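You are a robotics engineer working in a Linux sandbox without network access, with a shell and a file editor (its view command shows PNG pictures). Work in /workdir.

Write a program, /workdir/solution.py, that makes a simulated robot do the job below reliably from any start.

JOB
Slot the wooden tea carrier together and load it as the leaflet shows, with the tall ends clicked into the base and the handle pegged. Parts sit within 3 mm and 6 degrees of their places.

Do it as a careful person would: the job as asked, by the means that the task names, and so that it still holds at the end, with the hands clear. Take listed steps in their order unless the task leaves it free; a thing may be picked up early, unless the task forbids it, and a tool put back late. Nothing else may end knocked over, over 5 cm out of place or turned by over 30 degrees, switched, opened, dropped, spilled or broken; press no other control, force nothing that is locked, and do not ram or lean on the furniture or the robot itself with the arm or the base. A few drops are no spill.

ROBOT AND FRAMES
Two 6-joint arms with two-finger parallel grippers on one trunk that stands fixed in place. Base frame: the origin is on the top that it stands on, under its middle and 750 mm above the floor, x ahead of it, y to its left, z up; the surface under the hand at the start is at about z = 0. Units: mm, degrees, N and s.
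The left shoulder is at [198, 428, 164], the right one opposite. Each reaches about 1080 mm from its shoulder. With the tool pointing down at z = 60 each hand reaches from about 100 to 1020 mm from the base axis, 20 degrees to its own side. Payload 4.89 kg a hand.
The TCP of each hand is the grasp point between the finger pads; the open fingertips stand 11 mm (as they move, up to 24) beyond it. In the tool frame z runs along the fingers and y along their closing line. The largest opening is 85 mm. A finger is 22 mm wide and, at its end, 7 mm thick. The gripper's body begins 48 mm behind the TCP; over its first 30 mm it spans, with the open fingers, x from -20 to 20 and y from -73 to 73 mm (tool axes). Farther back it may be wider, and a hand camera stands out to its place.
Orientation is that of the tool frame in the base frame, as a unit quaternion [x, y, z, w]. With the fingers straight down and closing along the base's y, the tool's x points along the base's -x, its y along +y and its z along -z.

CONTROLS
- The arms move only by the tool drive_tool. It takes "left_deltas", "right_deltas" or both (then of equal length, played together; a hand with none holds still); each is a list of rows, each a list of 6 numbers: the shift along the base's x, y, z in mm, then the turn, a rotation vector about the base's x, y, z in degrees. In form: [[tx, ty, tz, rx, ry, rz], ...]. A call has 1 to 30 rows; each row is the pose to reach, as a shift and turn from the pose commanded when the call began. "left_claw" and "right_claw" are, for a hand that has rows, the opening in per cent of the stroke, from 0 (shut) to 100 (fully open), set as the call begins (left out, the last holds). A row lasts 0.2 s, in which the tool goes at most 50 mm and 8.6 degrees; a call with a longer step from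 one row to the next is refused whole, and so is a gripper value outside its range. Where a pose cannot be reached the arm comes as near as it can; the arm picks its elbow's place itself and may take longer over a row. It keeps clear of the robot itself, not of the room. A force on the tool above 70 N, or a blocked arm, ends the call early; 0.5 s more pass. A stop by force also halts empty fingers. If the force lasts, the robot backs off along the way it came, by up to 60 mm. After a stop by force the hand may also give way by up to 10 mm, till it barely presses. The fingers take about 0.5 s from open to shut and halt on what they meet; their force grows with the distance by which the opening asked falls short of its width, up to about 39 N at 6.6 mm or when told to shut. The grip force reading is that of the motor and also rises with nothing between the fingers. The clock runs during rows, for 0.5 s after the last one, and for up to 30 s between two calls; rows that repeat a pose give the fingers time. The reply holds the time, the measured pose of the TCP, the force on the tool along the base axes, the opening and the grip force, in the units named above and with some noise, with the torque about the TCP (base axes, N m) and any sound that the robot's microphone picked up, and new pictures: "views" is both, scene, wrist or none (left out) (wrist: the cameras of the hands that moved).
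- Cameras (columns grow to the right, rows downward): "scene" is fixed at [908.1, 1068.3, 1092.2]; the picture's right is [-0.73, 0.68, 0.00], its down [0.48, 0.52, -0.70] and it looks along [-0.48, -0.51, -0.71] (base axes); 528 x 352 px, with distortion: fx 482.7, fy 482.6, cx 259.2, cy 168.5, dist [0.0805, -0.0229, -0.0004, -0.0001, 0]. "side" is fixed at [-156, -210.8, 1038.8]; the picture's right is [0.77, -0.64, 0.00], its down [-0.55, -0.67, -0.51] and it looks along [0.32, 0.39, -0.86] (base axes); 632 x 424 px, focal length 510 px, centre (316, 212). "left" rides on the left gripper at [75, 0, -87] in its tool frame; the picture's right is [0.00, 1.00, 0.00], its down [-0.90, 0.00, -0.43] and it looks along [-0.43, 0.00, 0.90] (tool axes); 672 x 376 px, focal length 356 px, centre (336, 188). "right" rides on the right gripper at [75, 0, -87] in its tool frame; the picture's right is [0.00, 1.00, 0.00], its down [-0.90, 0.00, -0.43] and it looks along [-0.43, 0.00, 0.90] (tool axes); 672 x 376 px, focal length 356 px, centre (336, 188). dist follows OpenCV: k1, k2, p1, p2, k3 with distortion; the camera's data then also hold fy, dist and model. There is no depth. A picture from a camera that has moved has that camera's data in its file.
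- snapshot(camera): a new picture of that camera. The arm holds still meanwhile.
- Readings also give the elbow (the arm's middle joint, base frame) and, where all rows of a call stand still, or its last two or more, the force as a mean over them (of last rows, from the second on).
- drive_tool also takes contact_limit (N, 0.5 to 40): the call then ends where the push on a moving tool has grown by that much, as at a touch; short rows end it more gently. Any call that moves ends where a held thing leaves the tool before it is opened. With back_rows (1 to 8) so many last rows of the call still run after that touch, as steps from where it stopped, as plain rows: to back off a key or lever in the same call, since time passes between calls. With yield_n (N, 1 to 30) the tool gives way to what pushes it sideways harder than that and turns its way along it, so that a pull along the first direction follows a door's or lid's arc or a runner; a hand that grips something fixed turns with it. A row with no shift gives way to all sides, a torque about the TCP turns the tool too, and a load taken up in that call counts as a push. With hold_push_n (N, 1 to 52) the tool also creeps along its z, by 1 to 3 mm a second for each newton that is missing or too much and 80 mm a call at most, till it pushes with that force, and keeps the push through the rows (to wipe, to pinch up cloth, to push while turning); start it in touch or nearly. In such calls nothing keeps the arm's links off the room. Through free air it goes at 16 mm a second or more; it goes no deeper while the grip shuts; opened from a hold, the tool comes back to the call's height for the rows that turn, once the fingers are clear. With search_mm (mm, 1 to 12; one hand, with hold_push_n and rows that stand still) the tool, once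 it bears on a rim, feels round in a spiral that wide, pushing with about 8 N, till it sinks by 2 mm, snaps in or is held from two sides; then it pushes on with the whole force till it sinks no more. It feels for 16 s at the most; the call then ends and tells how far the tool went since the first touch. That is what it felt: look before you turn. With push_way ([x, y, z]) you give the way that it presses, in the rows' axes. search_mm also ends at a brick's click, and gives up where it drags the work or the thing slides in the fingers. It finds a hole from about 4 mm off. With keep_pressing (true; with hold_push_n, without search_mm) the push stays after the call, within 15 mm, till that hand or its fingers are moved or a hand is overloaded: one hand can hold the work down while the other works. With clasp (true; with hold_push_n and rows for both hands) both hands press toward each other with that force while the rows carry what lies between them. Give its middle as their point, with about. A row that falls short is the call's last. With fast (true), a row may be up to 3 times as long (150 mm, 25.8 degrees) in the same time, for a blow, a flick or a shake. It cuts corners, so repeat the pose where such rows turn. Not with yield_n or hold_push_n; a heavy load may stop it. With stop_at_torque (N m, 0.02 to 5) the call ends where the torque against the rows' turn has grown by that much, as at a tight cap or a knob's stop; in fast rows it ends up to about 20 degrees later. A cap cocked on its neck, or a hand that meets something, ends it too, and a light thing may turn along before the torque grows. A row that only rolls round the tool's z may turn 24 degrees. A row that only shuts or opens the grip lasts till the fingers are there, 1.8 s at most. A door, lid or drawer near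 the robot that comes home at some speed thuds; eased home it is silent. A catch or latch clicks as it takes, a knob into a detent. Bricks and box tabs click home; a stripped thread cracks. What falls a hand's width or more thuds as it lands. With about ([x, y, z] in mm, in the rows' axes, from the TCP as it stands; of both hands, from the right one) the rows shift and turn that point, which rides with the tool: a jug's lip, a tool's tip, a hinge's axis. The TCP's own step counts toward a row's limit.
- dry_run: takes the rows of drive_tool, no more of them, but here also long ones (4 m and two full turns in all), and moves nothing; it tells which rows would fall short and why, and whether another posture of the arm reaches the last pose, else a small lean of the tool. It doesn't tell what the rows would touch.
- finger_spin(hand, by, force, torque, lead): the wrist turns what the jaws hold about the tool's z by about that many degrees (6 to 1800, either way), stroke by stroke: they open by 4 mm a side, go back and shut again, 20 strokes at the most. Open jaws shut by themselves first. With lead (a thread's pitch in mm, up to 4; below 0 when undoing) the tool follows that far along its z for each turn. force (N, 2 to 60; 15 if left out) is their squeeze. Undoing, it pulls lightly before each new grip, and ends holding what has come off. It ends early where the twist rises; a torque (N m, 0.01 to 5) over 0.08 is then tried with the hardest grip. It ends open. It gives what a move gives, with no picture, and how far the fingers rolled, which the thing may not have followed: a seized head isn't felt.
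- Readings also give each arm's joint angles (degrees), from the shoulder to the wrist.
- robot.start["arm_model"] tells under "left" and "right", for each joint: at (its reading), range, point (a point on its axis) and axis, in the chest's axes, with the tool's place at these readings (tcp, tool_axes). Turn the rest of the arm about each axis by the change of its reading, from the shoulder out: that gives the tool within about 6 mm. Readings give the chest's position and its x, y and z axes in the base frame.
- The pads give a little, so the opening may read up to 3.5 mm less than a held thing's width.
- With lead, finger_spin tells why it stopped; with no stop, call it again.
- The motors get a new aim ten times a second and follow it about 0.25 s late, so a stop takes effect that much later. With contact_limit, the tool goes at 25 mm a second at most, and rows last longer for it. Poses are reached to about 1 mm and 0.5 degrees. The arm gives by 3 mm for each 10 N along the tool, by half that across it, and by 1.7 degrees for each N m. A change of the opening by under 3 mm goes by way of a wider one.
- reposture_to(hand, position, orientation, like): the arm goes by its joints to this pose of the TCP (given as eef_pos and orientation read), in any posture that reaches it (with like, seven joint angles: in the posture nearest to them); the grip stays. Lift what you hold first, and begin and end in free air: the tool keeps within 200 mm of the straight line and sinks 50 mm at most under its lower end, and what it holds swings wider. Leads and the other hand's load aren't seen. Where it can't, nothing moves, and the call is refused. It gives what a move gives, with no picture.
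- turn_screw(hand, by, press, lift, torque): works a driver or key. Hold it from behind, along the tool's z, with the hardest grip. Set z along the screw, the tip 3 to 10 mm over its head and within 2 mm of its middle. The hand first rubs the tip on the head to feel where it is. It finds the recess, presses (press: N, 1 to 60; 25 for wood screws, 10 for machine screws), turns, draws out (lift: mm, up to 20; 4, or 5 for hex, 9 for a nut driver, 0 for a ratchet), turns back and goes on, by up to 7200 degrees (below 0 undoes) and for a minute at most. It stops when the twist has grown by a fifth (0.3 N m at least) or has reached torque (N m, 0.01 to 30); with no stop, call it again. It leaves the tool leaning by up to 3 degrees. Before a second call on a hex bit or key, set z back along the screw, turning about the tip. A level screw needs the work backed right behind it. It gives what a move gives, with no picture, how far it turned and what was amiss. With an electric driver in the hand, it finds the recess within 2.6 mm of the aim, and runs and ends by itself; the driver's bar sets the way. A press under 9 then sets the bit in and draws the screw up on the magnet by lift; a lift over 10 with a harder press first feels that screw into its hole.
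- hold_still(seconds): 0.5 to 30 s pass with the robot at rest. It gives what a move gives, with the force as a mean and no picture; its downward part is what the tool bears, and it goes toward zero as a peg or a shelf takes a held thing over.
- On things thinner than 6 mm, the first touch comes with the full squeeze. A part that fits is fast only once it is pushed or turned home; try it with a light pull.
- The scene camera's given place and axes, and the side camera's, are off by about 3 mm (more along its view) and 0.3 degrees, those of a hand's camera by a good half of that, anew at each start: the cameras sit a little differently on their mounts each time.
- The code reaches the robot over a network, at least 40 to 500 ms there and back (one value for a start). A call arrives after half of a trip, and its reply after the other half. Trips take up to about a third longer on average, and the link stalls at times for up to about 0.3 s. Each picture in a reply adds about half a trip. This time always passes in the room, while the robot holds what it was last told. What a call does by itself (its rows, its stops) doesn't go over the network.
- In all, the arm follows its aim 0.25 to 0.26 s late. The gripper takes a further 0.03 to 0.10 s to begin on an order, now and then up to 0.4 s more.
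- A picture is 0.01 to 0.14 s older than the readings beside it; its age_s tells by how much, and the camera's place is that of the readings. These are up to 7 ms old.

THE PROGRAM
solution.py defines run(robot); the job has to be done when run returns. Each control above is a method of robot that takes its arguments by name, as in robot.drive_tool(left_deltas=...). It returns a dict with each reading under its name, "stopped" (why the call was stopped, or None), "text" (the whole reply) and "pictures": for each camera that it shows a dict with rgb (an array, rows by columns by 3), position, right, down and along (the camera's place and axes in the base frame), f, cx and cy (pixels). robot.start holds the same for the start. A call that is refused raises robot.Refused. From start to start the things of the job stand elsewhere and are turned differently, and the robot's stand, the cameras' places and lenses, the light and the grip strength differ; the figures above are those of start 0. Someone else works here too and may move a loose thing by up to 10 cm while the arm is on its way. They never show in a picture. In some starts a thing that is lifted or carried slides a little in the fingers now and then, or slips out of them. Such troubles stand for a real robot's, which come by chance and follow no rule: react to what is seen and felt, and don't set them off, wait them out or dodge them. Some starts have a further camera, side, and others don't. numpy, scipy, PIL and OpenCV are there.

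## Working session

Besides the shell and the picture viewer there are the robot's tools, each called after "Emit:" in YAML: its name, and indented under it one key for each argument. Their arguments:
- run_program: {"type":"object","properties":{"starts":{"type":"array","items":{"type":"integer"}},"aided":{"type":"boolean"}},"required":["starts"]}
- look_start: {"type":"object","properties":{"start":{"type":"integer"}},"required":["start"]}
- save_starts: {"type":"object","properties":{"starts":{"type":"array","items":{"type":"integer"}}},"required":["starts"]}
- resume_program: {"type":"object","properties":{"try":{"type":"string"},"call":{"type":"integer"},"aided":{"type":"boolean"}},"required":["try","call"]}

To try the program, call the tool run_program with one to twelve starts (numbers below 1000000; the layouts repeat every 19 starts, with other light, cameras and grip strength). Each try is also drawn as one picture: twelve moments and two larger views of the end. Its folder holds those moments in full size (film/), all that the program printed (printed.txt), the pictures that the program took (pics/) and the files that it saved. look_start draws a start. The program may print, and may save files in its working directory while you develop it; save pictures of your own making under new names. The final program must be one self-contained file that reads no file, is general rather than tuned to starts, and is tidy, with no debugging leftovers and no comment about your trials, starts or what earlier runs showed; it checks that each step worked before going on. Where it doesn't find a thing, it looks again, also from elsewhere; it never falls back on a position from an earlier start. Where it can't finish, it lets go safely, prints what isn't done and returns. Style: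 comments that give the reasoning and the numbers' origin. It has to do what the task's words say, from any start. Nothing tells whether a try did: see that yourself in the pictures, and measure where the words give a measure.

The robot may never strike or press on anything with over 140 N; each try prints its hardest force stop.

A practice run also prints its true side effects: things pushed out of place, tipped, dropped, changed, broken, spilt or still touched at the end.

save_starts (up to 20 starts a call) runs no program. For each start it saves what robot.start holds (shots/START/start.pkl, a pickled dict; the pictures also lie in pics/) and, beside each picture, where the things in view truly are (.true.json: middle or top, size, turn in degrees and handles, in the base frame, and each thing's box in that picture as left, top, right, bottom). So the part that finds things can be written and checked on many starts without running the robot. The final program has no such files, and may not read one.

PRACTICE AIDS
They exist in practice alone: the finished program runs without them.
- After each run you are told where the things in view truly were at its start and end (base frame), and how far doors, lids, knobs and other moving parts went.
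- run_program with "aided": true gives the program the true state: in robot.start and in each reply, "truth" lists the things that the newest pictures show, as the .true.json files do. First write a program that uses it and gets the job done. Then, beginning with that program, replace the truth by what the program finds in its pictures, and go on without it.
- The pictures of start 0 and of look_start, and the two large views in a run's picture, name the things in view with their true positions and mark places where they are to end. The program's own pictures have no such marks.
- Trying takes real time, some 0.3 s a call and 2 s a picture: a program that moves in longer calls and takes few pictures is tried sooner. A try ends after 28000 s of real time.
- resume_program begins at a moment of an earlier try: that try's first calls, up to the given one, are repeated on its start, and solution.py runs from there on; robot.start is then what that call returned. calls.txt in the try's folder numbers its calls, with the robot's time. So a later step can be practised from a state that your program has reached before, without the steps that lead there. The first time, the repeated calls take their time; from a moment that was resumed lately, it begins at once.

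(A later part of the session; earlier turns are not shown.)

```bash
cd /workdir && cat src/d_vision.py src/e_find.py
```

```text
# ---------------------------------------------------------------------------------------------
# Seeing: edge models fitted to the hand cameras' pictures
# ---------------------------------------------------------------------------------------------

LINEAR = ((np.arange(256) / 255) ** 2.2).astype(np.float32)  # grey levels as light


def edge_field(rgb):
    """Edge directions as doubled angles, so that an edge's two polarities agree. Contrast is
    relative, for shaded parts to count, and saturates well above the picture's grain."""
    levels = cv2.GaussianBlur(np.log(rgb.astype(np.float32) + 14), (0, 0), 0.8)
    gx, gy = (cv2.Sobel(levels, -1, *order, ksize=3) / 8 for order in ((1, 0), (0, 1)))
    xx, yy, xy = (np.sum(a * b, 2) for a, b in ((gx, gx), (gy, gy), (gx, gy)))
    floor = max(0.06 ** 2, 9 * np.median(xx + yy))
    return np.dstack([xx - yy, 2 * xy]) / (xx + yy + floor)[..., None]


class Sight:
    """What a hand's camera can see from a tool pose, with both arms in its way."""

    def __init__(self, arm, other, tool, q, picture):
        self.arm, self.mount, self.correction = arm, tool @ arm.lens, arm.eye
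        self.f, self.size = picture["f"], np.array(picture["rgb"].shape[1::-1])
        self.centre = np.array([picture["cx"], picture["cy"]]) - 0.5  # as an array index
        self.hands = [Thing(hand_shape(round(arm.gap)), tool),
                      Thing(hand_shape(round(other.gap)), other.tool)]
        self.links = np.concatenate(arm.link_balls(q)[0][:3] + other.link_balls(other.q)[0], 1)[0]

    @property
    def camera(self):
        return self.mount @ self.correction

    def project(self, points):
        """Array indices (column, row) of points; far outside for those behind the camera."""
        local = apply(inv(self.camera), points)
        return self.centre + self.f * local[..., :2] / np.maximum(local[..., 2:], 1e-3)

    def inside(self, pixels, border=2):
        return np.all((pixels > border) & (pixels < self.size - 1 - border), -1)

    def sees(self, points, things, own=None):
        """Which points are in the picture and not behind the robot or one of the things."""
        seen = self.inside(self.project(points), 5)
        seen[seen] = in_sight(self.camera[:3, 3], points[seen], [*self.hands, *things], self.links, own)
        return seen


class View(Sight):
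    """A hand camera's picture."""

    def __init__(self, arm, other, picture):
        super().__init__(arm, other, arm.tool, arm.q, picture)
        self.rgb = np.ascontiguousarray(picture["rgb"])
        self.light = LINEAR[self.rgb]
        self.field = edge_field(self.rgb)

    def edge_peaks(self, pixels, normals, reach):
        """Along each normal, the offsets and strengths of the four clearest colour steps."""
        offsets = np.arange(-reach - 1.5, reach + 1.6, 0.5)
        grid = pixels[:, None] + offsets[:, None] * normals[:, None]
        along = normals[:, None, ::-1] * (1, -1)
        profile = sum(cv2.remap(self.light, (grid + k * along).astype(np.float32), None,
                                cv2.INTER_CUBIC, borderMode=cv2.BORDER_REPLICATE) for k in (-1, 0, 1)) / 3
        profile = np.maximum(profile, 0)
        # A step is placed in linear light, where blur does not shift it, and weighed in grey levels.
        rise = norm(profile[:, 2:] - profile[:, :-2])
        grey = norm(np.sqrt(profile[:, 2:] + 0.002) - np.sqrt(profile[:, :-2] + 0.002))
        before, at, after = rise[:, :-2], rise[:, 1:-1], rise[:, 2:]
        strength = np.where((at >= before) & (at > after), grey[:, 1:-1], 0)
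        where = offsets[2:-2] + 0.25 * (before - after) / np.minimum(before - 2 * at + after, -1e-9)
        best = np.argsort(-strength, 1)[:, :4]
        return np.take_along_axis(where, best, 1), np.take_along_axis(strength, best, 1)


def in_sight(eye, points, things, balls, own=None):
    """Which points the eye sees past the things and the balls. The points lie on `own`."""
    seen = np.ones(len(points), bool)
    rays = points - eye
    lengths = norm(rays)
    rays = rays / lengths[:, None]

    def passing(centres):
        """How near each ray comes to each centre."""
        ahead = (centres - eye) @ rays.T
        nearest = np.clip(ahead, 0, lengths)
        return np.sqrt(np.maximum(norm(centres - eye)[:, None] ** 2 - nearest * (2 * ahead - nearest), 0))

    if len(balls):
        seen &= np.all(passing(balls[:, :3]) > balls[:, 3:], 0)
    for thing in things:
        near = seen & (passing(thing.middle[None])[0] < thing.shape.radius)
        if near.any():
            to_thing = inv(thing.pose)
            local = apply(to_thing, eye), apply(to_thing, points[near])
            grow = 1.5 if thing is not own else -4.0 if thing.shape.round else -1.0
            seen[near] = ~np.any([solid.hides(*local, grow) for solid in thing.shape.solids], 0)
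    return seen


def edges_in(view, members, things):
    """Points and tangents of the members' edges that the view shows apart from each other."""
    found = []
    for number, thing in enumerate(members):
        points, tangents, edge = thing.shape.edges_seen_from(apply(inv(thing.pose), view.camera[:3, 3]))
        points = apply(thing.pose, points)
        seen = view.sees(points, {*things, *members}, thing)
        found.append(np.c_[points, tangents @ thing.pose[:3, :3].T, edge + 1000 * number][seen])
    found = np.vstack(found)
    pixels = view.project(found[:, :3])
    ahead = view.project(found[:, :3] + found[:, 3:6]) - pixels
    scale = view.f / norm(found[:, :3] - view.camera[:3, 3])
    keep = norm(ahead) > 0.25 * scale  # not seen end-on
    return found[keep, :3], found[keep, 3:6], found[keep, 6]


def picture_normals(view, points, tangents):
    pixels = view.project(points)
    return pixels, unit(view.project(points + tangents) - pixels)[..., ::-1] * (1, -1)


class Body:
    """Things that move as one in a fit. `spread` is how far they may be off: shifts and turns
    in the axes of `frame`. Riders move along, but their edges do not count."""

    def __init__(self, members, spread=(1,) * 6, frame=None, riders=()):
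        self.members, self.spread = members, np.maximum(spread, 1e-3)
        # Rebuilt from six numbers, since rounding errors in a rotation would grow from fit to fit.
        self.frame = self.prior = twist(untwist(members[0].pose if frame is None else frame))
        self.offsets = {thing: twist(untwist(inv(self.frame) @ thing.pose)) for thing in (*members, *riders)}

    def shift(self, step):
        self.place(self.frame @ twist(step))

    def place(self, frame):
        self.frame = frame
        for thing, offset in self.offsets.items():
            thing.pose = frame @ offset


def levelled(group):
    """The body of the carrier or of a rack, set flat on the table. In a fit it may rise by
    about 1 mm, as the arms' readings are off by that much from place to place."""
    loose = [thing for thing in group if thing.shape.round or thing.shape is BAR]
    body = Body([thing for thing in group if thing not in loose], [4, 4, 1, 0.1, 0.1, 2], riders=loose)
    body.prior = pose(*body.frame[:2, 3], 0, yaw_of(body.frame))
    body.place(body.prior)
    return body


class Mount:
    """Views whose cameras move as one in a fit, by about so many mm and degrees."""

    def __init__(self, views, shift=2.0, turn=0.35):  # what mounts and readings are off by
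        self.views, self.spread = views, np.repeat([shift, turn], 3)
        self.frame = self.prior = np.eye(4)

    def shift(self, step):
        self.frame = self.frame @ twist(step)
        for view in self.views:
            view.correction = view.correction @ twist(step)


def mounts_for(views, arm):
    """Lets each view shift by itself, so that it tells only how things stand to each other. The
    views of `arm` stay nearly as they are: they tie the things to that arm's readings."""
    return [Mount([view], 0.2, 0.05) if view.arm is arm else Mount([view]) for view in views]


def fit(views, bodies, things, mounts=(), doubt=(2.0, 1.0, 0.5)):
    """Moves the bodies and the mounts until the bodies' edges lie on those in the views. `doubt`
    is how many pixels the edges may be off, round by round."""
    movers = [*bodies, *mounts]
    spread = np.concatenate([mover.spread for mover in movers])
    for blur in doubt:
        sightings = []
        for body, view in itertools.product(bodies, views):
            points, tangents, edges = edges_in(view, body.members, things)
            if len(points):
                pixels, normals = picture_normals(view, points, tangents)
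                offsets, strengths = view.edge_peaks(pixels, normals, np.ceil(2.5 * blur + 0.5))
                sightings.append((body, view, apply(inv(body.frame), points), normals,
                                  np.sum(pixels * normals, 1)[:, None] + offsets,
                                  strengths ** 2 / (strengths ** 2 + 0.04 ** 2) * (strengths + 0.1),
                                  crowded(pixels, normals, edges)))
        for _ in range(6):
            off = np.concatenate([untwist(inv(mover.prior) @ mover.frame) for mover in movers])
            normal, right = np.diag(spread ** -2.0), -off / spread ** 2
            for body, view, local, normals, peaks, strengths, crowd in sightings:
                to_camera = inv(view.camera) @ body.frame
                seen = apply(to_camera, local)
                pixels = view.centre + view.f * seen[:, :2] / seen[:, 2:]
                misses = peaks - np.sum(pixels * normals, 1)[:, None]
                likely = strengths * np.exp(-0.5 * (misses / blur) ** 2)
                miss = np.take_along_axis(misses, likely.argmax(1)[:, None], 1)[:, 0]
                weight = likely.max(1) / (likely.max(1) + 0.05) * np.where(crowd, 0.15, 1) / (0.3 + blur) ** 2
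                slope = view.f / seen[:, 2:] * np.c_[normals, -np.sum(normals * seen[:, :2], 1) / seen[:, 2]]
                in_body = slope @ to_camera[:3, :3]
                rows = np.zeros((len(miss), len(movers), 6))
                rows[:, movers.index(body)] = np.c_[in_body, np.radians(np.cross(local, in_body))]
                for mount in mounts:
                    if view in mount.views:
                        rows[:, movers.index(mount)] = -np.c_[slope, np.radians(np.cross(seen, slope))]
                rows = rows.reshape(len(miss), -1)
                normal += rows.T * weight @ rows
                right += rows.T @ (weight * miss)
            for mover, step in zip(movers, np.linalg.solve(normal, right).reshape(-1, 6)):
                mover.shift(step)


def crowded(pixels, normals, edges):
    """Which edge points have another edge running beside them, too near to tell the two apart."""
    first, second = cKDTree(pixels).query_pairs(7, output_type="ndarray").T
    beside = ((edges[first] != edges[second]) & (np.abs(np.sum(normals[first] * normals[second], 1)) > 0.95)
              & (np.abs(np.sum((pixels[first] - pixels[second]) * normals[first], 1)) < 2.2)
              & (np.abs(np.sum((pixels[first] - pixels[second]) * normals[first], 1)) > 0.5))
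    return np.isin(np.arange(len(pixels)), np.r_[first[beside], second[beside]])


def agreement(view, points, tangents, changes, blur=0.0):
    """How well the picture's edges run along the given ones after each of the pose changes:
    the sum over the points, from -1 to 1 each, and the number of points in the picture."""
    field = cv2.GaussianBlur(view.field, (0, 0), blur) if blur else view.field
    sums, counts = np.zeros((2, len(changes)))
    to_camera = (inv(view.camera) @ changes).astype(np.float32)
    points, tangents = np.c_[points, np.ones(len(points))].T.astype(np.float32), tangents.T.astype(np.float32)
    for start in range(0, len(changes), 2000):
        part = np.s_[start:start + 2000]
        p, t = to_camera[part, :3] @ points, to_camera[part, :3, :3] @ tangents
        depth = np.maximum(p[:, 2], 1e-3)
        u, v = p[:, 0] / depth, p[:, 1] / depth
        du, dv = t[:, 0] - u * t[:, 2], t[:, 1] - v * t[:, 2]
        u, v = (np.float32(c) + np.float32(view.f) * w for c, w in zip(view.centre, (u, v)))
        found = cv2.remap(field, u, v, cv2.INTER_LINEAR)
        sums[part] = np.sum((found[..., 0] * (dv * dv - du * du) - found[..., 1] * 2 * du * dv)
                            / (du * du + dv * dv + 1e-6), 1)
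        counts[part] = np.sum((u > 0) & (u < view.size[0] - 1) & (v > 0) & (v < view.size[1] - 1), 1)
    return sums, counts


def grid_of(ranges, steps):
    """Pose changes on a grid: six half-ranges and steps, for shifts and turns."""
    axes = [np.arange(-(r // s), r // s + 0.5) * s if r else [0.0] for r, s in zip(ranges, steps)]
    grid = np.stack(np.meshgrid(*axes, indexing="ij"), -1).reshape(-1, 6)
    changes = np.tile(np.eye(4), (len(grid), 1, 1))
    changes[:, :3, :3] = Rotation.from_rotvec(grid[:, 3:], degrees=True).as_matrix()
    changes[:, :3, 3] = grid[:, :3]
    return changes


def scan(views, body, things, ranges, pixels=1.5):
    """Puts the body at the pose on a grid where its edges agree best, so that a fit does not
    settle on a neighbouring edge."""
    middle = body.members[0].middle
    step = pixels * min(norm(view.camera[:3, 3] - middle) / view.f for view in views)
    lever = max(norm(t.middle - body.frame[:3, 3]) + 0.7 * t.shape.radius for t in body.members)
    changes = grid_of(ranges, [step] * 3 + [np.degrees(step / lever)] * 3)
    frames = body.frame @ changes
    total = np.zeros((2, len(frames)))
    for view in views:
        points, tangents, _ = edges_in(view, body.members, things)
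        if len(points):
            few = np.s_[::1 + len(points) // 160]
            total += agreement(view, points[few], tangents[few], frames @ inv(body.frame), pixels / 2)
    # Long edges agree as well after a shift along them, so of near equals the nearer one wins.
    scores = total[0] / (total[1] + 10) - 0.03 * norm(changes[:, :3, 3]) / max(*ranges[:3], 1)
    body.place(frames[scores.argmax()])
    body.prior = body.frame


def support(views, members, things):
    """The mean agreement of the members' edges with the views where they now stand; it tends
    to 0 where few of them are in sight."""
    total = np.zeros(2)
    for view in views:
        points, tangents, _ = edges_in(view, members, things)
        if len(points):
            total += np.ravel(agreement(view, points, tangents, np.eye(4)[None]))
    return total[0] / (total[1] + 8)


# ---------------------------------------------------------------------------------------------
# Finding things anywhere on the table
# ---------------------------------------------------------------------------------------------

TABLE = (-100.0, 740.0), (-640.0, 920.0)  # x and y of the part that is searched
# Edges agree by 0.5 to 0.9 where a thing is, by 0.3 if it is far and dim, and by 0.45 at the
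# most where another thing mimics it from afar.
DOUBTFUL, PRESENT, SURE = 0.25, 0.38, 0.55

# Colours as ranges of log(red / blue) and log(red / green), wide enough for the cameras' casts.
TINTS = {CUP: ((-0.2, 0.6), (-0.2, 0.2)), CREAMER: ((-0.25, 0.9), (-0.2, 0.4)),
         POT: ((-2, -0.15), (-1, 0)), LID: ((-2, -0.3), (-1, -0.1)),
         PEG: ((0.3, 1.6), (0.1, 0.7)), RAIL: ((0.3, 2), (0.42, 2))}


def ring_points(radius, z):
    return [(radius * np.cos(a), radius * np.sin(a), z) for a in np.arange(12) * np.pi / 6]


SKINS = {CUP: ring_points(26, 68), CREAMER: ring_points(21, 74), POT: ring_points(25, 58),
         LID: ring_points(18, 8), PEG: ring_points(2, 40), RAIL: beads((-100, 0, 41), (100, 0, 41), 20)}


def right_colour(views, thing, things):
    """Whether a thing has its colour in most of the views that show it."""
    if thing.shape not in TINTS:
        return True
    points, tints = apply(thing.pose, SKINS[thing.shape]), []
    for view in views:
        seen = view.sees(points, [other for other in things if other is not thing])
        columns, rows = np.round(view.project(points[seen])).astype(int).T
        levels = np.log(view.rgb[rows, columns] + 14.0)
        tints += list(levels[:, :1] - levels[:, [2, 1]])
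    low, high = np.transpose(TINTS[thing.shape])
    return len(tints) > 0 and np.mean(np.all((tints > low) & (tints < high), 1)) > 0.4


class Chart:
    """The views redrawn on the table's grid as if all in them lay at one height. What truly
    lies at that height falls on the same cells in all of them."""

    def __init__(self, views, things, height, region, cell=2.0):
        self.cell = cell
        self.xs, self.ys = (np.arange(low, high, cell) for low, high in region)
        points = np.stack(np.meshgrid(self.xs, self.ys, [height]), -1)[:, :, 0]
        self.edges = np.zeros(points.shape[:2], np.complex64)
        self.count = np.zeros(points.shape[:2], np.float32)
        self.warmth = np.zeros(points.shape[:2], np.float32)  # red above blue, as of bare wood
        for view in views:
            coarse = points[2::5, 2::5]
            seen = view.sees(coarse.reshape(-1, 3), things).reshape(coarse.shape[:2])
            seen = cv2.resize(seen.astype(np.float32), points.shape[1::-1]) > 0.7
            if seen.any():
                box = ndimage.find_objects(seen.astype(int))[0]
                rgb = cv2.remap(view.rgb, view.project(points[box]).astype(np.float32), None,
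                                cv2.INTER_LINEAR, borderMode=cv2.BORDER_REPLICATE)
                self.edges[box] += seen[box] * (edge_field(rgb) @ (1, 1j))
                self.warmth[box] += seen[box] * (rgb[..., 0].astype(float) - rgb[..., 2])
                self.count[box] += seen[box]

    def agreement(self, points, tangents):
        """For a pattern of edges put down at each cell: the summed agreement, and the count."""
        cells = np.round(points[:, :2] / self.cell).astype(int)
        reach = np.abs(cells).max()
        kernel = np.zeros((2 * reach + 1, 2 * reach + 1), np.complex64)
        kernel[cells[:, 1] + reach, cells[:, 0] + reach] = -(tangents[:, :2] @ (1, 1j)) ** 2

        def spread(values, weights):
            return cv2.filter2D(np.ascontiguousarray(values), -1, np.ascontiguousarray(weights),
                                borderType=cv2.BORDER_CONSTANT)

        return np.array([spread(self.edges.real, kernel.real) + spread(self.edges.imag, kernel.imag),
                         spread(self.count, np.abs(kernel))])

    def peaks(self, scores, least, yaws=0):
        """Poses on the table where the scores are highest for 12 mm around, the best first."""
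        tops = (scores == ndimage.maximum_filter(scores, int(24 / self.cell))) & (scores > least)
        rows, columns = np.argwhere(tops)[np.argsort(-scores[tops])[:80]].T
        yaws = np.broadcast_to(yaws, scores.shape)[rows, columns]
        return [pose(x, y, 0, yaw) for x, y, yaw in zip(self.xs[columns], self.ys[rows], yaws)]


class Kit:
    """Things that stand together, as (shape, pose in the first one's frame); the heights of
    their clearest edges, and the turn after which they look the same."""

    def __init__(self, members, heights, period=0, number=1):
        self.members, self.heights, self.period, self.number = members, heights, period, number
        self.shape = members[0][0]

    def at(self, frame):
        group = [Thing(shape, frame @ offset) for shape, offset in self.members]
        for thing in group:
            thing.group = group
        return group

    def pattern(self, height):
        """Points and tangents of the level top edges at one height."""
        rows = [np.c_[apply(offset, shape.samples[:, :3]), shape.samples[:, 3:6] @ offset[:3, :3].T]
                [np.maximum(shape.samples[:, 8], shape.samples[:, 11]) > 0.9] for shape, offset in self.members]
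        rows = np.vstack(rows)
        rows = rows[np.abs(rows[:, 2] - height) < 1.5]
        return rows[:, :3], rows[:, 3:]


HERE = np.eye(4)
KITS = [Kit([(BASE, HERE)], [18], 180),
        Kit([(END_RACK, HERE)] + [(TALL_END if abs(y) > 20 else CROSS, pose(0, y, RACK_FLOOR))
                                  for y in (-60, -20, 20, 60)], [18, 57], 180),
        Kit([(RAIL_RACK, HERE)] + [(CENTRE if y < 0 else RAIL, pose(0, y, RACK_FLOOR))
                                   for y in (-40, 0, 40)], [18, 47], 360),
        Kit([(BAR, pose(z=BAR_REST))], [38], 180), Kit([(BAR_RACK, HERE)], [24], 180),
        Kit([(CUP, HERE)], [68], number=4), Kit([(POT, HERE)], [58]), Kit([(LID, HERE)], [6.5, 26]),
        Kit([(CREAMER, HERE)], [74]), Kit([(PEG, HERE)], [], number=2)]
LYING = pose(z=7, pitch=90) @ pose(z=-36)  # a peg on its side, about the middle of its head


def edge_guesses(views, things, kit, region):
    """A list, in a list, of the poses at which a kit's top edges agree best with the charts."""
    layers = [(Chart(views, things, height, region, 3.5 if kit.period else 2.0), *kit.pattern(height))
              for height in kit.heights]
    chart = layers[0][0]
    best, best_yaw = np.full(chart.count.shape, -1.0), np.zeros(chart.count.shape)
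    for yaw in np.arange(0, min(kit.period, 180) or 1, 3.0):
        turn = pose(yaw=yaw)
        total, count = sum(layer.agreement(apply(turn, points), apply(turn, tangents))
                           for layer, points, tangents in layers)
        scores = total / (count + 0.5 * sum(len(points) for _, points, _ in layers))
        best_yaw[scores > best] = yaw
        best = np.maximum(best, scores)
    return [chart.peaks(best, 0.1, best_yaw)]


def peg_guesses(views, things, region):
    """Lists of poses of a standing and of a lying peg, where a spot of its head's size is warmer
    than its surroundings. It is too small to be told by its edges alone."""
    guesses = []
    for height, posture in ((40, HERE), (7, LYING)):
        chart = Chart(views, things, height, region)
        spot, around = (cv2.GaussianBlur(chart.warmth, (0, 0), width / chart.cell)
                        / (cv2.GaussianBlur(chart.count, (0, 0), width / chart.cell) + 0.2) for width in (4, 14))
        guesses.append([at @ posture for at in chart.peaks((spot - around) * (chart.count > 0), 6)])
    return guesses


def around(thing, reach):
    """The region of the table within reach of a thing."""
    return tuple((middle - reach, middle + reach) for middle in thing.middle[:2])


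def overlaps(thing, others):
    """Whether a thing would stand inside one of the others."""
    low, high = thing.shape.low, thing.shape.high
    core = [(low + high) / 2 + (high - low) * np.array(share) for share in itertools.product(
        (-0.3, 0, 0.3), (-0.3, 0, 0.3), (-0.4, 0, 0.3))]
    return gaps_to(others, np.c_[apply(thing.pose, core), np.ones(len(core))][None])[0] < 0


def fit_on_table(views, group, things, reach, swing):
    """Fits things that stand or lie on the table as one, within `reach` mm and `swing` degrees
    of their poses, and returns how well their edges then agree."""
    first = group[0]
    frame = pose(*apply(first.pose, (0, 0, 36 if first.shape is PEG else 0))[:2])
    body = Body(group, [4, 4, 0, 0, 0, swing and 10], frame)
    scan(views, body, things, [reach, reach, 0, 0, 0, swing])
    fit(views, [body], things)
    return support(views, group, things)


def sightings(views, things, kit, region=TABLE):
    """(agreement, things) for the places among the known things where a kit seems to stand,
    the likeliest first."""
    found = []
    for guesses in edge_guesses(views, things, kit, region) if kit.heights else peg_guesses(views, things, region):
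        free = (guess for guess in guesses if not overlaps(kit.at(guess)[0], things))
        for guess in itertools.islice(free, kit.number + (1 if kit.period else 3)):
            swing = 180 if kit.shape is CREAMER or tilt_of(guess) > 45 else 3 if kit.period else 0
            for turn in (0, 180) if kit.period == 360 else (0,):
                group = kit.at(guess @ pose(yaw=turn))
                score = fit_on_table(views, group, things, 5, swing)
                if all(right_colour(views, thing, things + group) for thing in group):
                    found.append((score, group))
    return sorted(found, key=lambda sighting: -sighting[0])


def find_leaflet(views):
    """The leaflet, as the place of a white border with something darker outside; or None."""
    def border(inset):
        up = np.array([0.5, 0, 0.866])
        corners = [up * v + Y * u for u, v in ((inset - 210, 300), (inset - 210, inset),
                                               (210 - inset, inset), (210 - inset, 300))]
        return np.vstack([np.linspace(start, end, 11) for start, end in zip(corners, corners[1:])])

    frames = pose(520, 140) @ grid_of([140, 600, 0, 0, 0, 12], [8, 12, 1, 1, 1, 3])
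    total = np.zeros((2, len(frames)))
    for view in views:
        white = view.rgb.min(2) / np.float32(255)
        for part in np.array_split(np.arange(len(frames)), 8):
            inner, outer = (view.project(border(inset) @ frames[part, :3, :3].transpose(0, 2, 1)
                                         + frames[part, None, :3, 3]).astype(np.float32) for inset in (10, -10))
            seen = view.inside(inner) & view.inside(outer)
            step = cv2.remap(white, inner, None, cv2.INTER_LINEAR) - cv2.remap(white, outer, None, cv2.INTER_LINEAR)
            total[:, part] += np.sum(step * seen, 1), np.sum(seen, 1)
    leaflet = Thing(LEAFLET, frames[np.argmax(total[0] / (total[1] + 20))])
    return leaflet if fit_on_table(views, [leaflet], [], 14, 3) > PRESENT else None


def find_in_hand(views, body, things):
    """Puts a held thing, whose body has the tool's frame, where it shows best. Between the pads
    it can only slide and turn in their plane; a small slide is likelier than a large one."""
    start, swing, tried = body.frame, body.spread[4], []
    for ranges, pixels in (([8, 0, 8, 0, 1.5 * swing, 0], 2.5), ([24, 0, 18, 0, 12 * swing, 0], 4.5)):
        body.place(start)
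        scan(views, body, things, ranges, pixels)
        scan(views, body, things, [2, 0, 2, 0, swing / 2, 0], 1.2)
        tried.append((support(views, body.members, things) - 0.1 * len(tried), body.frame))
        if tried[0][0] > SURE:
            break
    body.place(max(tried, key=lambda option: option[0])[1])
    body.prior = body.frame
```

```bash
cd /workdir && cat src/f_eyes.py src/g_plan.py
```

```text
# ---------------------------------------------------------------------------------------------
# Looking about
# ---------------------------------------------------------------------------------------------

CAMERA_TILT = 25.5  # of a hand camera's view against the fingers
SURVEY_HEIGHT = 520.0  # 1.5 mm a pixel, so that a peg's head is 10 pixels wide


class Eyes:
    """Takes the cameras where they can see, and keeps the things' poses up to date."""

    def __init__(self, rig):
        self.rig, self.robot = rig, rig.robot
        self.spots = np.array([(x, y, 30.0) for x in range(-90, 671, 40) for y in range(-590, 811, 40)])

    def look(self, arm):
        picture = self.rig.listen(self.robot.snapshot(camera=arm.name))["pictures"][arm.name]
        arm.tool = moved(camera_pose(picture) @ inv(arm.lens), arm.level * Z)  # the newest reading
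        if arm.held:
            arm.held.pose = arm.tool @ arm.grip
        return View(arm, self.rig.other(arm), picture)

    def vantages(self, arm, points, distances, downs, heading, subject, runs):
        """Yields (cost, arm, tool pose) from which the arm's camera sees the points, the best first.

        The camera stands at one of the distances, looks down at one of the angles, and as nearly
        along one of the headings as it can. `runs` are what the other arm has to do meanwhile.
        """
        rig, other, middle = self.rig, self.rig.other(arm), points.mean(0)
        tools, costs = [], []
        for yaw, (i, down), (j, distance) in itertools.product(
                range(0, 360, 15), enumerate(downs), enumerate(distances)):
            # The fingers hang into the picture, so the subject goes 8 degrees below its middle.
            tool = tool_at(0, 0, 0, yaw, 98 - down - CAMERA_TILT)
            eye = middle - distance * pose(yaw=yaw, pitch=down)[:3, 0]
            tools.append(moved(tool, eye - (tool @ arm.lens)[:3, 3]))
            askew = min((abs(wrap(yaw - wanted)) for wanted in heading), default=0)
            costs.append(6 * i + 4 * j + (askew / 12) ** 2)
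        angles = arm.solve(tools)
        costs = np.array(costs) + 0.04 * norm(angles - arm.q) + (60 if arm.held else 0)
        picture = self.robot.start["pictures"][arm.name]
        things = [thing for thing in rig.things if thing not in subject]
        partner = None if runs else rig.post(other)
        found = []
        for k in np.argsort(costs)[:np.isfinite(costs).sum()]:
            while found and found[0][0] <= costs[k]:
                cost, best = heapq.heappop(found)
                yield cost, arm, tools[best]
            if rig.slack(arm, angles[k], partner=partner)[0] < 3:
                continue
            sight = Sight(arm, other, tools[k], angles[k], picture)
            if not runs:  # the other arm can be sent out of the way
                sight.hands.pop()
            hidden = 1 - sight.sees(points, things).mean()
            if hidden < 0.7 and (not runs or rig.room_for(other, runs, arm.all_balls(angles[k])) >= 0):
                heapq.heappush(found, (costs[k] + 100 * hidden, k))
        yield from ((cost, arm, tools[k]) for cost, k in sorted(found))

    def view_of(self, arms, points, distances, downs, heading=(), subject=(), runs=()):
        """A picture of the points by whichever of the arms sees them best, in a list that is
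        empty if none can."""
        options = [self.vantages(arm, points, distances, downs, heading, subject, runs) for arm in arms]
        for _, arm, tool in itertools.islice(heapq.merge(*options, key=lambda option: option[0]), 6):
            try:
                self.rig.travel(arm, tool, alone=bool(runs))
            except NoWay:
                continue
            return [self.look(arm)]
        return []

    def next_survey_view(self, earlier, region=TABLE):
        """Takes the picture that adds the most to the earlier ones of a region of the table."""
        rig, options = self.rig, []
        low, high = np.transpose(region)
        spots = self.spots[np.all((self.spots[:, :2] > low) & (self.spots[:, :2] < high), 1)]
        wanted = np.ones(len(spots))
        for view in earlier:
            near = np.minimum(600 / norm(spots - view.camera[:3, 3]), 1) ** 4
            wanted *= 1 - 0.7 * near * view.sees(spots, KEEP_OUT)
        # A shoulder that turns outward sweeps low over the table, where the tall ends may stand.
        wary = not any(thing.shape is TALL_END for thing in rig.things)
        for arm in rig.arms:
            tools = []
            for x, y, yaw, down in itertools.product(range(50, 501, 150), range(-550, 751, 130),
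                                                     range(0, 360, 30), (90, 70)):
                tool = tool_at(0, 0, 0, yaw, 98 - down - CAMERA_TILT)
                tools.append(moved(tool, (x, y, SURVEY_HEIGHT) - (tool @ arm.lens)[:3, 3]))
            angles = arm.solve(tools)
            picture = self.robot.start["pictures"][arm.name]
            sight = Sight(arm, rig.other(arm), arm.tool, arm.q, picture)
            for tool, q in zip(tools, angles):
                if q[0] > (-45 if wary else -120):
                    sight.mount = tool @ arm.lens
                    worth = wanted * np.minimum(600 / norm(spots - sight.mount[:3, 3]), 1) ** 4
                    worth *= sight.inside(sight.project(spots), 15) / (1 + norm(q - arm.q) / 1000)
                    worth *= min([1] + [0.2 + norm(view.mount[:3, 3] - sight.mount[:3, 3]) / 300
                                        for view in earlier])
                    options.append((worth.sum(), worth, arm, tool, q))
        options.sort(key=lambda option: -option[0])
        tried = []
        for most, worth, arm, tool, q in options[:400]:
            if tried and 0.8 * most < max(option[0] for option in tried):
                break
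            if rig.slack(arm, q)[0] > 0:
                sight = Sight(arm, rig.other(arm), tool, q, self.robot.start["pictures"][arm.name])
                tried.append((worth[sight.sees(spots, KEEP_OUT)].sum(), arm, tool))
        for _, arm, tool in sorted(tried, key=lambda option: -option[0])[:8]:
            try:
                rig.travel(arm, tool, alone=True)
            except NoWay:
                continue
            return self.look(arm)
        raise Trouble("no hand can get a further view of the table")

    def calibrate(self, base):
        """Measures how each camera sits on its mount, and each arm's height error.

        The base is the gauge: it must come out the same from above and from two sides, and flat
        on the table.
        """
        rig = self.rig
        corners = apply(base.pose, [(x, y, BASE_TOP) for x in (-134, 0, 134) for y in (-98, 0, 98)])
        for arm in rig.arms:
            toward = np.degrees(np.arctan2(*(base.middle - arm.hub)[1::-1]))
            views = []
            for downs, turn in (((85, 75), 0), ((52, 62, 72), -65), ((52, 62, 72), 65)):
                views += self.view_of([arm], corners, (320, 370, 430), downs, [toward + turn], [base])
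            if not views:
                raise Trouble(f"the {arm.name} hand can get no view of the base")
            body = Body([base], [5, 5, 3, 0.3, 0.3, 2])
            scan(views[:1], body, rig.things, [9, 9, 0, 0, 0, 3])
            fit(views, [body], rig.things, [Mount(views)], (4, 2, 1, 0.5, 0.5))
            if support(views, [base], rig.things) < PRESENT:
                raise Trouble("the base is not where it was seen")
            arm.eye, arm.level = views[0].correction, -base.pose[2, 3]
            arm.tool, arm.aim = moved(arm.tool, arm.level * Z), moved(arm.aim, arm.level * Z)
            base.pose = pose(*base.pose[:2, 3], 0, yaw_of(base.pose))

    def survey(self):
        """Finds all that is on the table, large things first so that they mask the small."""
        rig = self.rig
        for arm in rig.arms:
            rig.line(arm, moved(arm.tool, (420 - arm.tool[2, 3]) * Z))
        rig.guesses = [Thing(Shape("leaflet's side", [block(400, 800, -700, 900, 0, 280)]), HERE)]
        views, leaflet = [], None
        while len(views) < 7 or leaflet is None:
            if len(views) == 14:
                raise Trouble("the leaflet is nowhere to be seen")
            views.append(self.next_survey_view(views))
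            leaflet = find_leaflet(views) if len(views) >= 7 else None
        rig.things, rig.guesses = [leaflet], []
        for kit in KITS[:2]:
            self.find(kit, views)
        self.calibrate(rig.things[1])
        for view in views:
            view.mount, view.correction = moved(view.mount, view.arm.level * Z), view.arm.eye
        for kit in KITS[2:]:
            bar = [thing for thing in rig.things if thing.shape is BAR]
            self.find(kit, views, around(bar[0], 150) if kit.shape is BAR_RACK else TABLE)
        centre = [thing for thing in rig.things if thing.shape is CENTRE]
        scan(views, Body(centre), rig.things, [20, 0, 0, 0, 0, 0], 0.7)  # its slot is 40 mm too long

    def find(self, kit, views, region=TABLE, tries=8):
        """Adds the things of a kit that are not yet known. Doubtful ones get a closer look, and
        while one is missing the region is viewed from further places."""
        rig, doubted = self.rig, []
        for _ in range(tries):
            for score, group in sightings(views, KEEP_OUT + rig.things, kit, region) if views else ():
                if score < DOUBTFUL or overlaps(group[0], rig.things + doubted):
                    continue
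                if score > SURE or self.closer_look(group):
                    rig.things += group
                    if sum(thing.shape is kit.shape for thing in rig.things) >= kit.number:
                        return group
                else:
                    doubted.append(group[0])
            views.append(self.next_survey_view(views, region))
        raise Trouble(f"a {kit.shape.name} is nowhere to be seen")

    def find_again(self, group):
        """Finds things that were moved or dropped: near where they were, else anywhere."""
        rig, first = self.rig, group[0]
        kit = next(kit for kit in KITS if kit.shape is first.shape)
        if len(group) > 1:
            kit = Kit([(thing.shape, inv(first.pose) @ thing.pose) for thing in group], kit.heights, 360)
        known = rig.things
        rig.things, rig.guesses = [thing for thing in known if thing not in group], group
        try:
            views = []
            try:
                found = self.find(kit, views, around(first, 130 + first.shape.radius), 4)
            except Trouble:
                found = self.find(kit, views)
            for thing, twin in zip(group, found):
                thing.pose = twin.pose
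        finally:
            rig.things, rig.guesses = known, []

    def close_view(self, group, downs, heading=()):
        """A list with a picture of the things' tops by whichever hand sees them best."""
        points = np.vstack([apply(thing.pose, thing.shape.box[1::2]) for thing in group])
        distances = (300, 350, 420) if group[0].shape.round else (400, 460)
        return self.view_of(self.rig.arms, points, distances, downs, heading, group)

    def closer_look(self, group):
        things = self.rig.things
        self.rig.things = things + group
        try:
            views = self.close_view(group, (70, 85, 55))
        finally:
            self.rig.things = things
        return bool(views) and self.confirm(group, views)

    def locate(self, arm, group):
        """Fits things to a picture from where the hand is, else to one from a better place.
        Returns whether the hands have stayed where they were."""
        if self.confirm(group, [self.look(arm)]):
            return True
        if not self.closer_look(group):
            raise Missing(group)
        return False

    def confirm(self, group, views, reach=9.0):
        """Fits things that stand on the table as one, near where they are believed to be.
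        Returns whether they are there; if not, the belief stays."""
        things, before = self.rig.things, [thing.pose for thing in group]
        first = group[0]
        swing = 180 if first.shape is CREAMER else 12 if tilt_of(first.pose) > 45 else 0 if first.shape.round else 3
        if (fit_on_table(views, group, things, reach, swing) > PRESENT
                and right_colour(views, first, things)):
            return True
        for thing, old in zip(group, before):
            thing.pose = old
        return False


# ---------------------------------------------------------------------------------------------
# Choosing a hand and a grip for a move from the table to a place
# ---------------------------------------------------------------------------------------------

LEAN_COSTS = {0: 0, 15: 6, 30: 14, 45: 24, 60: 36}


class Grip:
    """The tool's pose in a thing's frame, the width between the pads there, and the openings
    to come and to go with. The cheaper grips are preferred."""

    def __init__(self, cost, tool, width, come, go):
        self.cost, self.tool, self.width, self.come, self.go = cost, tool, width, come, go


def leans(most):
    """(cost, lean) up to the given one, either way."""
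    return [(cost, side * lean) for lean, cost in LEAN_COSTS.items() if lean <= most
            for side in ((1, -1) if lean else (1,))]


def pinch(x, y, yaw, lean, floor, top, width):
    """The tool pose that has the pads' lowest corner at the height `floor`, and the part of
    the 22 mm pads that is below `top` centred on (x, y)."""
    side, rise = np.sign(lean) or 1, (top - floor) / 2
    sine, cosine = np.sin(np.radians(abs(lean))), np.cos(np.radians(lean))
    # Where the pads' section at half that height begins and ends, from the corner toward the wrist.
    ends = (max(-rise * cosine / (sine + 1e-9), (rise * sine - 22) / cosine), rise * sine / cosine)
    tool = tool_at(0, 0, 0, 0, lean)
    corner = apply(tool, (11 * side, 0, fingertip(width)))
    return pose(x, y, 0, yaw) @ moved(tool, (side * np.mean(ends), 0, floor) - corner)


def grips_for(thing):
    """The grips on a thing as it stands."""
    shape = thing.shape

    def on_board(floor, places):
        return [Grip(cost + abs(x) / 4, pinch(x, 0, yaw, lean, floor, floor + 30, 8), 8, 24, 16)
                for x in places for yaw in (0, 180) for cost, lean in leans(30)]

    def on_wall(radius, top, width):
        """One finger inside. Its flat pad bridges the wall's curve, which adds 2.7 mm."""
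        return [Grip(cost + extra, pinch(0, radius - width / 2, yaw, lean, top - depth, top, width),
                     width, 22, 13)
                for extra, depth in ((0, 18), (3, 13)) for yaw in (0, 180) for cost, lean in leans(15)]

    def round_rim(extra, top, width, yaws):
        return [Grip(extra + cost + abs(wrap(yaw, 180)) / 3, pinch(0, 0, yaw, lean, top - 21, top, width),
                     width, width + 18, width + 9) for yaw in yaws for cost, lean in leans(60)]

    if shape is TALL_END:  # the pads bear above and below the window
        return on_board(94, [0])
    if shape is CROSS:     # the tips stay 8 mm above the rack
        return on_board(21, [0, -37, 37])
    if shape in (CENTRE, RAIL):
        return on_board(18, [0, -12, 12] + ([-76, 76] if shape is RAIL else []))
    if shape is BAR:       # by the 31 mm that stay outside the tall end, or by the middle
        floor = -2 if thing.pose[2, 3] > 5 else 2  # on its rack, or on the table
        return [Grip(cost, pinch(x, 0, yaw, lean, floor, 14, 18), 18, 34, 28)
                for x in (-137, 0) for yaw in (0, 180) for cost, lean in leans(30)]
    if shape is PEG and tilt_of(thing.pose) > 45:  # leaning one way now, and the other way later
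        return [Grip(abs(lean - 45), inv(LYING) @ pinch(4, 0, yaw, lean * (1 if yaw else -1), 1.5, 15, 15),
                     15, 32, 24) for yaw in (0, 180) for lean in (45, 35, 55)]
    if shape is PEG:       # off the pads' middle, which else would rub on the tall end
        return [Grip(cost, pinch(x, 0, 0, lean, 27, 50, 15), 15, 32, 24)
                for x in (-3, 3) for cost, lean in leans(60)]
    if shape is CUP:       # fingers round a cup would meet the tall end or the bar
        return on_wall(27.5, 68, 5.9) + round_rim(10, 68, 55, [0])
    if shape is POT:
        return on_wall(27, 58, 6.2) + round_rim(10, 58, 54, [0])
    if shape is CREAMER:   # beside the spout
        return round_rim(0, 74, 43, [yaw + turn for yaw in (0, 180) for turn in (0, -22, 22, -44, 44)])
    return [Grip(cost, pinch(0, 0, 0, lean, 12.5, 27, 15), 15, 36, 24) for cost, lean in leans(60)]


def touches():
    """Shut fingers on a tall end's top, as grips; some stand aside for a peg's head."""
    return [Grip(cost, pinch(0, y, yaw, lean, 134, 135, 0), 0, 0, 0) for yaw in (0, 90, 180, 270)
            for y, most in ((0, 30), (5, 0)) for cost, lean in leans(most)]


def same_looking(shape):
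    """The turns after which a thing is as it was."""
    if shape is CREAMER:
        return [np.eye(4)]
    return [pose(yaw=yaw) for yaw in range(0, 360, 15 if shape.round else 180)]


class Place:
    """A part's pose on its host and the poses on its way there, in the host's frame. It may be
    let go `drop` mm above."""

    def __init__(self, host, at, way, cost=0, drop=0):
        self.host, self.at, self.way, self.cost, self.drop = host, at, way, cost, drop

    @property
    def pose(self):
        return self.host.pose @ self.at


def lifted(tool, gap, load=None):
    """The tool pose straight above from which hand and load pass over everything."""
    points = apply(tool, hand_balls(round(gap))[:, :3])
    if load:
        points = np.vstack([points, apply(tool @ load[1], load[0].balls[:, :3])])
    return moved(tool, max(OVER_ALL + 5 - points[:, 2].min(), 5) * Z)


class Plan:
    """Who takes a thing how, and to which place. The turns are from same_looking."""

    def __init__(self, arm, thing, grip, turn_in=HERE, place=None, turn_out=HERE):
        self.arm, self.thing, self.grip = arm, thing, grip
        self.turn_in, self.place, self.turn_out = turn_in, place, turn_out

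    @property
    def grasp(self):
        return self.thing.pose @ self.turn_in @ self.grip.tool

    @property
    def goal(self):
        return self.place.pose @ self.turn_out

    @property
    def hold(self):
        """The thing's pose in the tool frame: as measured once it is held."""
        return self.arm.grip if self.arm.held else inv(self.grip.tool)

    def way(self):
        """The thing's poses from the start of its way to the place."""
        return [self.place.host.pose @ T @ self.turn_out for T in (*self.place.way, self.place.at)]

    def tools(self):
        return [T @ inv(self.hold) for T in self.way()]

    def taking(self, things):
        """The runs down to the thing and up with it."""
        thing, grip = self.thing, self.grip
        tool, load = self.grasp, (thing.shape, inv(grip.tool))
        under = [thing] + [other for other in things if other.shape in (END_RACK, RAIL_RACK, BAR_RACK)
                           and norm(other.middle - thing.middle) < 100 and not thing.shape.round]
        return [Run([lifted(tool, grip.come), tool], grip.come, gripped=[thing], margin=1.5),
                Run([tool, lifted(tool, grip.width, load)], grip.width, load, [thing], under, margin=1)]

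    def putting(self):
        """The runs into the place and away from it."""
        *way, end = self.tools()
        end, load = moved(end, self.place.drop * Z), (self.thing.shape, self.hold)
        return [Run([lifted(way[0], self.grip.width, load), *way, end], self.grip.width, load,
                    [self.thing], self.place.host.group, margin=1.5),
                Run([end, lifted(end, self.grip.go)], self.grip.go, gripped=[self.thing], margin=1.5)]


class Planner:
    """Finds the cheapest plans, away from the tool poses at which an arm has had trouble."""

    def __init__(self, rig):
        self.rig, self.shunned = rig, []

    def cheapest(self, plans, runs_of, extras, bound):
        """(cost, plan) of the best of plans that share arm, thing and grip; (inf, None) if none
        is below the bound. Short joint moves are preferred, and room to spare."""
        def tightness(slack):
            return np.where(slack < 0, np.inf, 2.5 * np.maximum(8 - slack, 0))

        rig, arm, best = self.rig, plans[0].arm, (np.inf, None)
        post, runs = rig.post(rig.other(arm)), [runs_of(plan) for plan in plans]
        ends = [first.poses[-1] for first, _ in runs]
        angles = arm.solve(ends)
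        costs = extras + 0.02 * norm(angles - arm.q) + 0.03 * np.maximum(np.abs(angles[:, 5]) - 120, 0)
        for tool in (tool for who, tool in self.shunned if who is arm):
            costs += [np.interp(norm(delta(tool, end)), (0, 25, 100, 150), (60, 20, 10, 0)) for end in ends]
        # The pose in which the two runs meet tells the least that each plan can cost.
        least, live = np.full(len(plans), np.inf), costs < bound
        if live.any():
            slack = np.min([rig.slack(arm, angles[live], run, post) for run in runs[0]], 0)
            least[live] = costs[live] + tightness(slack)
        for k in np.argsort(least):
            if least[k] >= min(bound, best[0] - 3):
                break
            cost = costs[k] + tightness(rig.room_for(arm, runs[k], post))
            if cost < min(bound, best[0]) and any(True for _ in rig.rests_for(arm, runs[k])):
                best = cost, plans[k]
        return best

    def best_put(self, arm, thing, grip, places, bound=np.inf):
        plans = [Plan(arm, thing, grip, HERE, place, turn) for place in places
                 for turn in same_looking(thing.shape)]
        return self.cheapest(plans, Plan.putting, np.array([plan.place.cost for plan in plans]), bound)

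    def choose(self, things, places):
        """The cheapest plan that takes one of the things to one of the places, or None."""
        least, best = np.inf, None
        options = [(grip, thing) for thing in things for grip in grips_for(thing)]
        for grip, thing in sorted(options, key=lambda option: option[0].cost):
            for arm in self.rig.arms:
                plans = [Plan(arm, thing, grip, turn) for turn in same_looking(thing.shape)]
                cost, plan = self.cheapest(plans, lambda p: p.taking(self.rig.things), grip.cost, least)
                more, put = self.best_put(arm, thing, grip, places, least - cost) if plan else (0, None)
                if put:
                    plan.place, plan.turn_out = put.place, put.turn_out
                    least, best = cost + more, plan
        return best

    def in_place(self, thing, host, at, grips):
        """A plan to grasp a thing where it stands and take it to a pose on its host, or None."""
        place, least, best = Place(host, at, [inv(host.pose) @ thing.pose]), np.inf, None
        for grip, arm in itertools.product(sorted(grips, key=lambda grip: grip.cost), self.rig.arms):
            cost, plan = self.best_put(arm, thing, grip, [place], least - grip.cost)
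            if plan:
                plan.turn_in = plan.turn_out
                least, best = cost + grip.cost, plan
        return best

    def slots(self, thing):
        """The free places for a board in its rack."""
        return [Place(rack, at, [moved(at, 26 * Z), moved(at, 18 * Z)])
                for kit in KITS for shape, at in kit.members[1:] if shape is thing.shape
                for rack in self.rig.things if rack.shape is kit.shape
                if all(abs((inv(rack.pose) @ other.pose)[1, 3] - at[1, 3]) > 10 for other in rack.group[1:])]

    def spots(self, thing, count=6):
        """Places on the open table, well within both arms' reach, where a thing can be set down."""
        grid = np.array([(x, y, 30, 0) for x in range(120, 581, 20) for y in range(-500, 601, 20)], float)
        others = [other for other in self.rig.things + KEEP_OUT if other is not thing]
        room = gaps_to(others, grid[:, None], 200) - norm(thing.shape.high[:2])
        near, far = np.sort([norm(grid[:, :2] - arm.hub[:2]) for arm in self.rig.arms], 0)
        costs = np.where(room < 12, np.inf, 0.3 * np.maximum(70 - room, 0) + 0.2 * np.maximum(280 - near, 0)
                         + 0.05 * np.maximum(far - 850, 0) + 0.01 * norm(grid[:, :3] - thing.middle))
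        places, drop = [], 4 if thing.shape is BAR else 0  # the fingers may reach below the bar
        for _ in range(count):
            k = costs.argmin()
            if np.isfinite(costs[k]):
                for yaw in range(0, 360, 45) if len(same_looking(thing.shape)) < 3 else [0]:
                    at = pose(*grid[k, :2], 0, yaw)
                    places.append(Place(GROUND, at, [moved(at, 20 * Z)], costs[k], drop))
                costs[norm(grid - grid[k]) < 110] = np.inf
        return places

    def relay(self, thing, places):
        """A plan to a spot on the table from which another grip or hand can take a thing on."""
        spots, start = self.spots(thing), thing.pose
        for _ in range(4):
            plan = self.choose([thing], spots) if spots else None
            if plan is None:
                return None
            thing.pose = plan.goal
            onward = self.choose([thing], places)
            thing.pose = start
            if onward:
                return plan
            spots.remove(plan.place)
        return None
```

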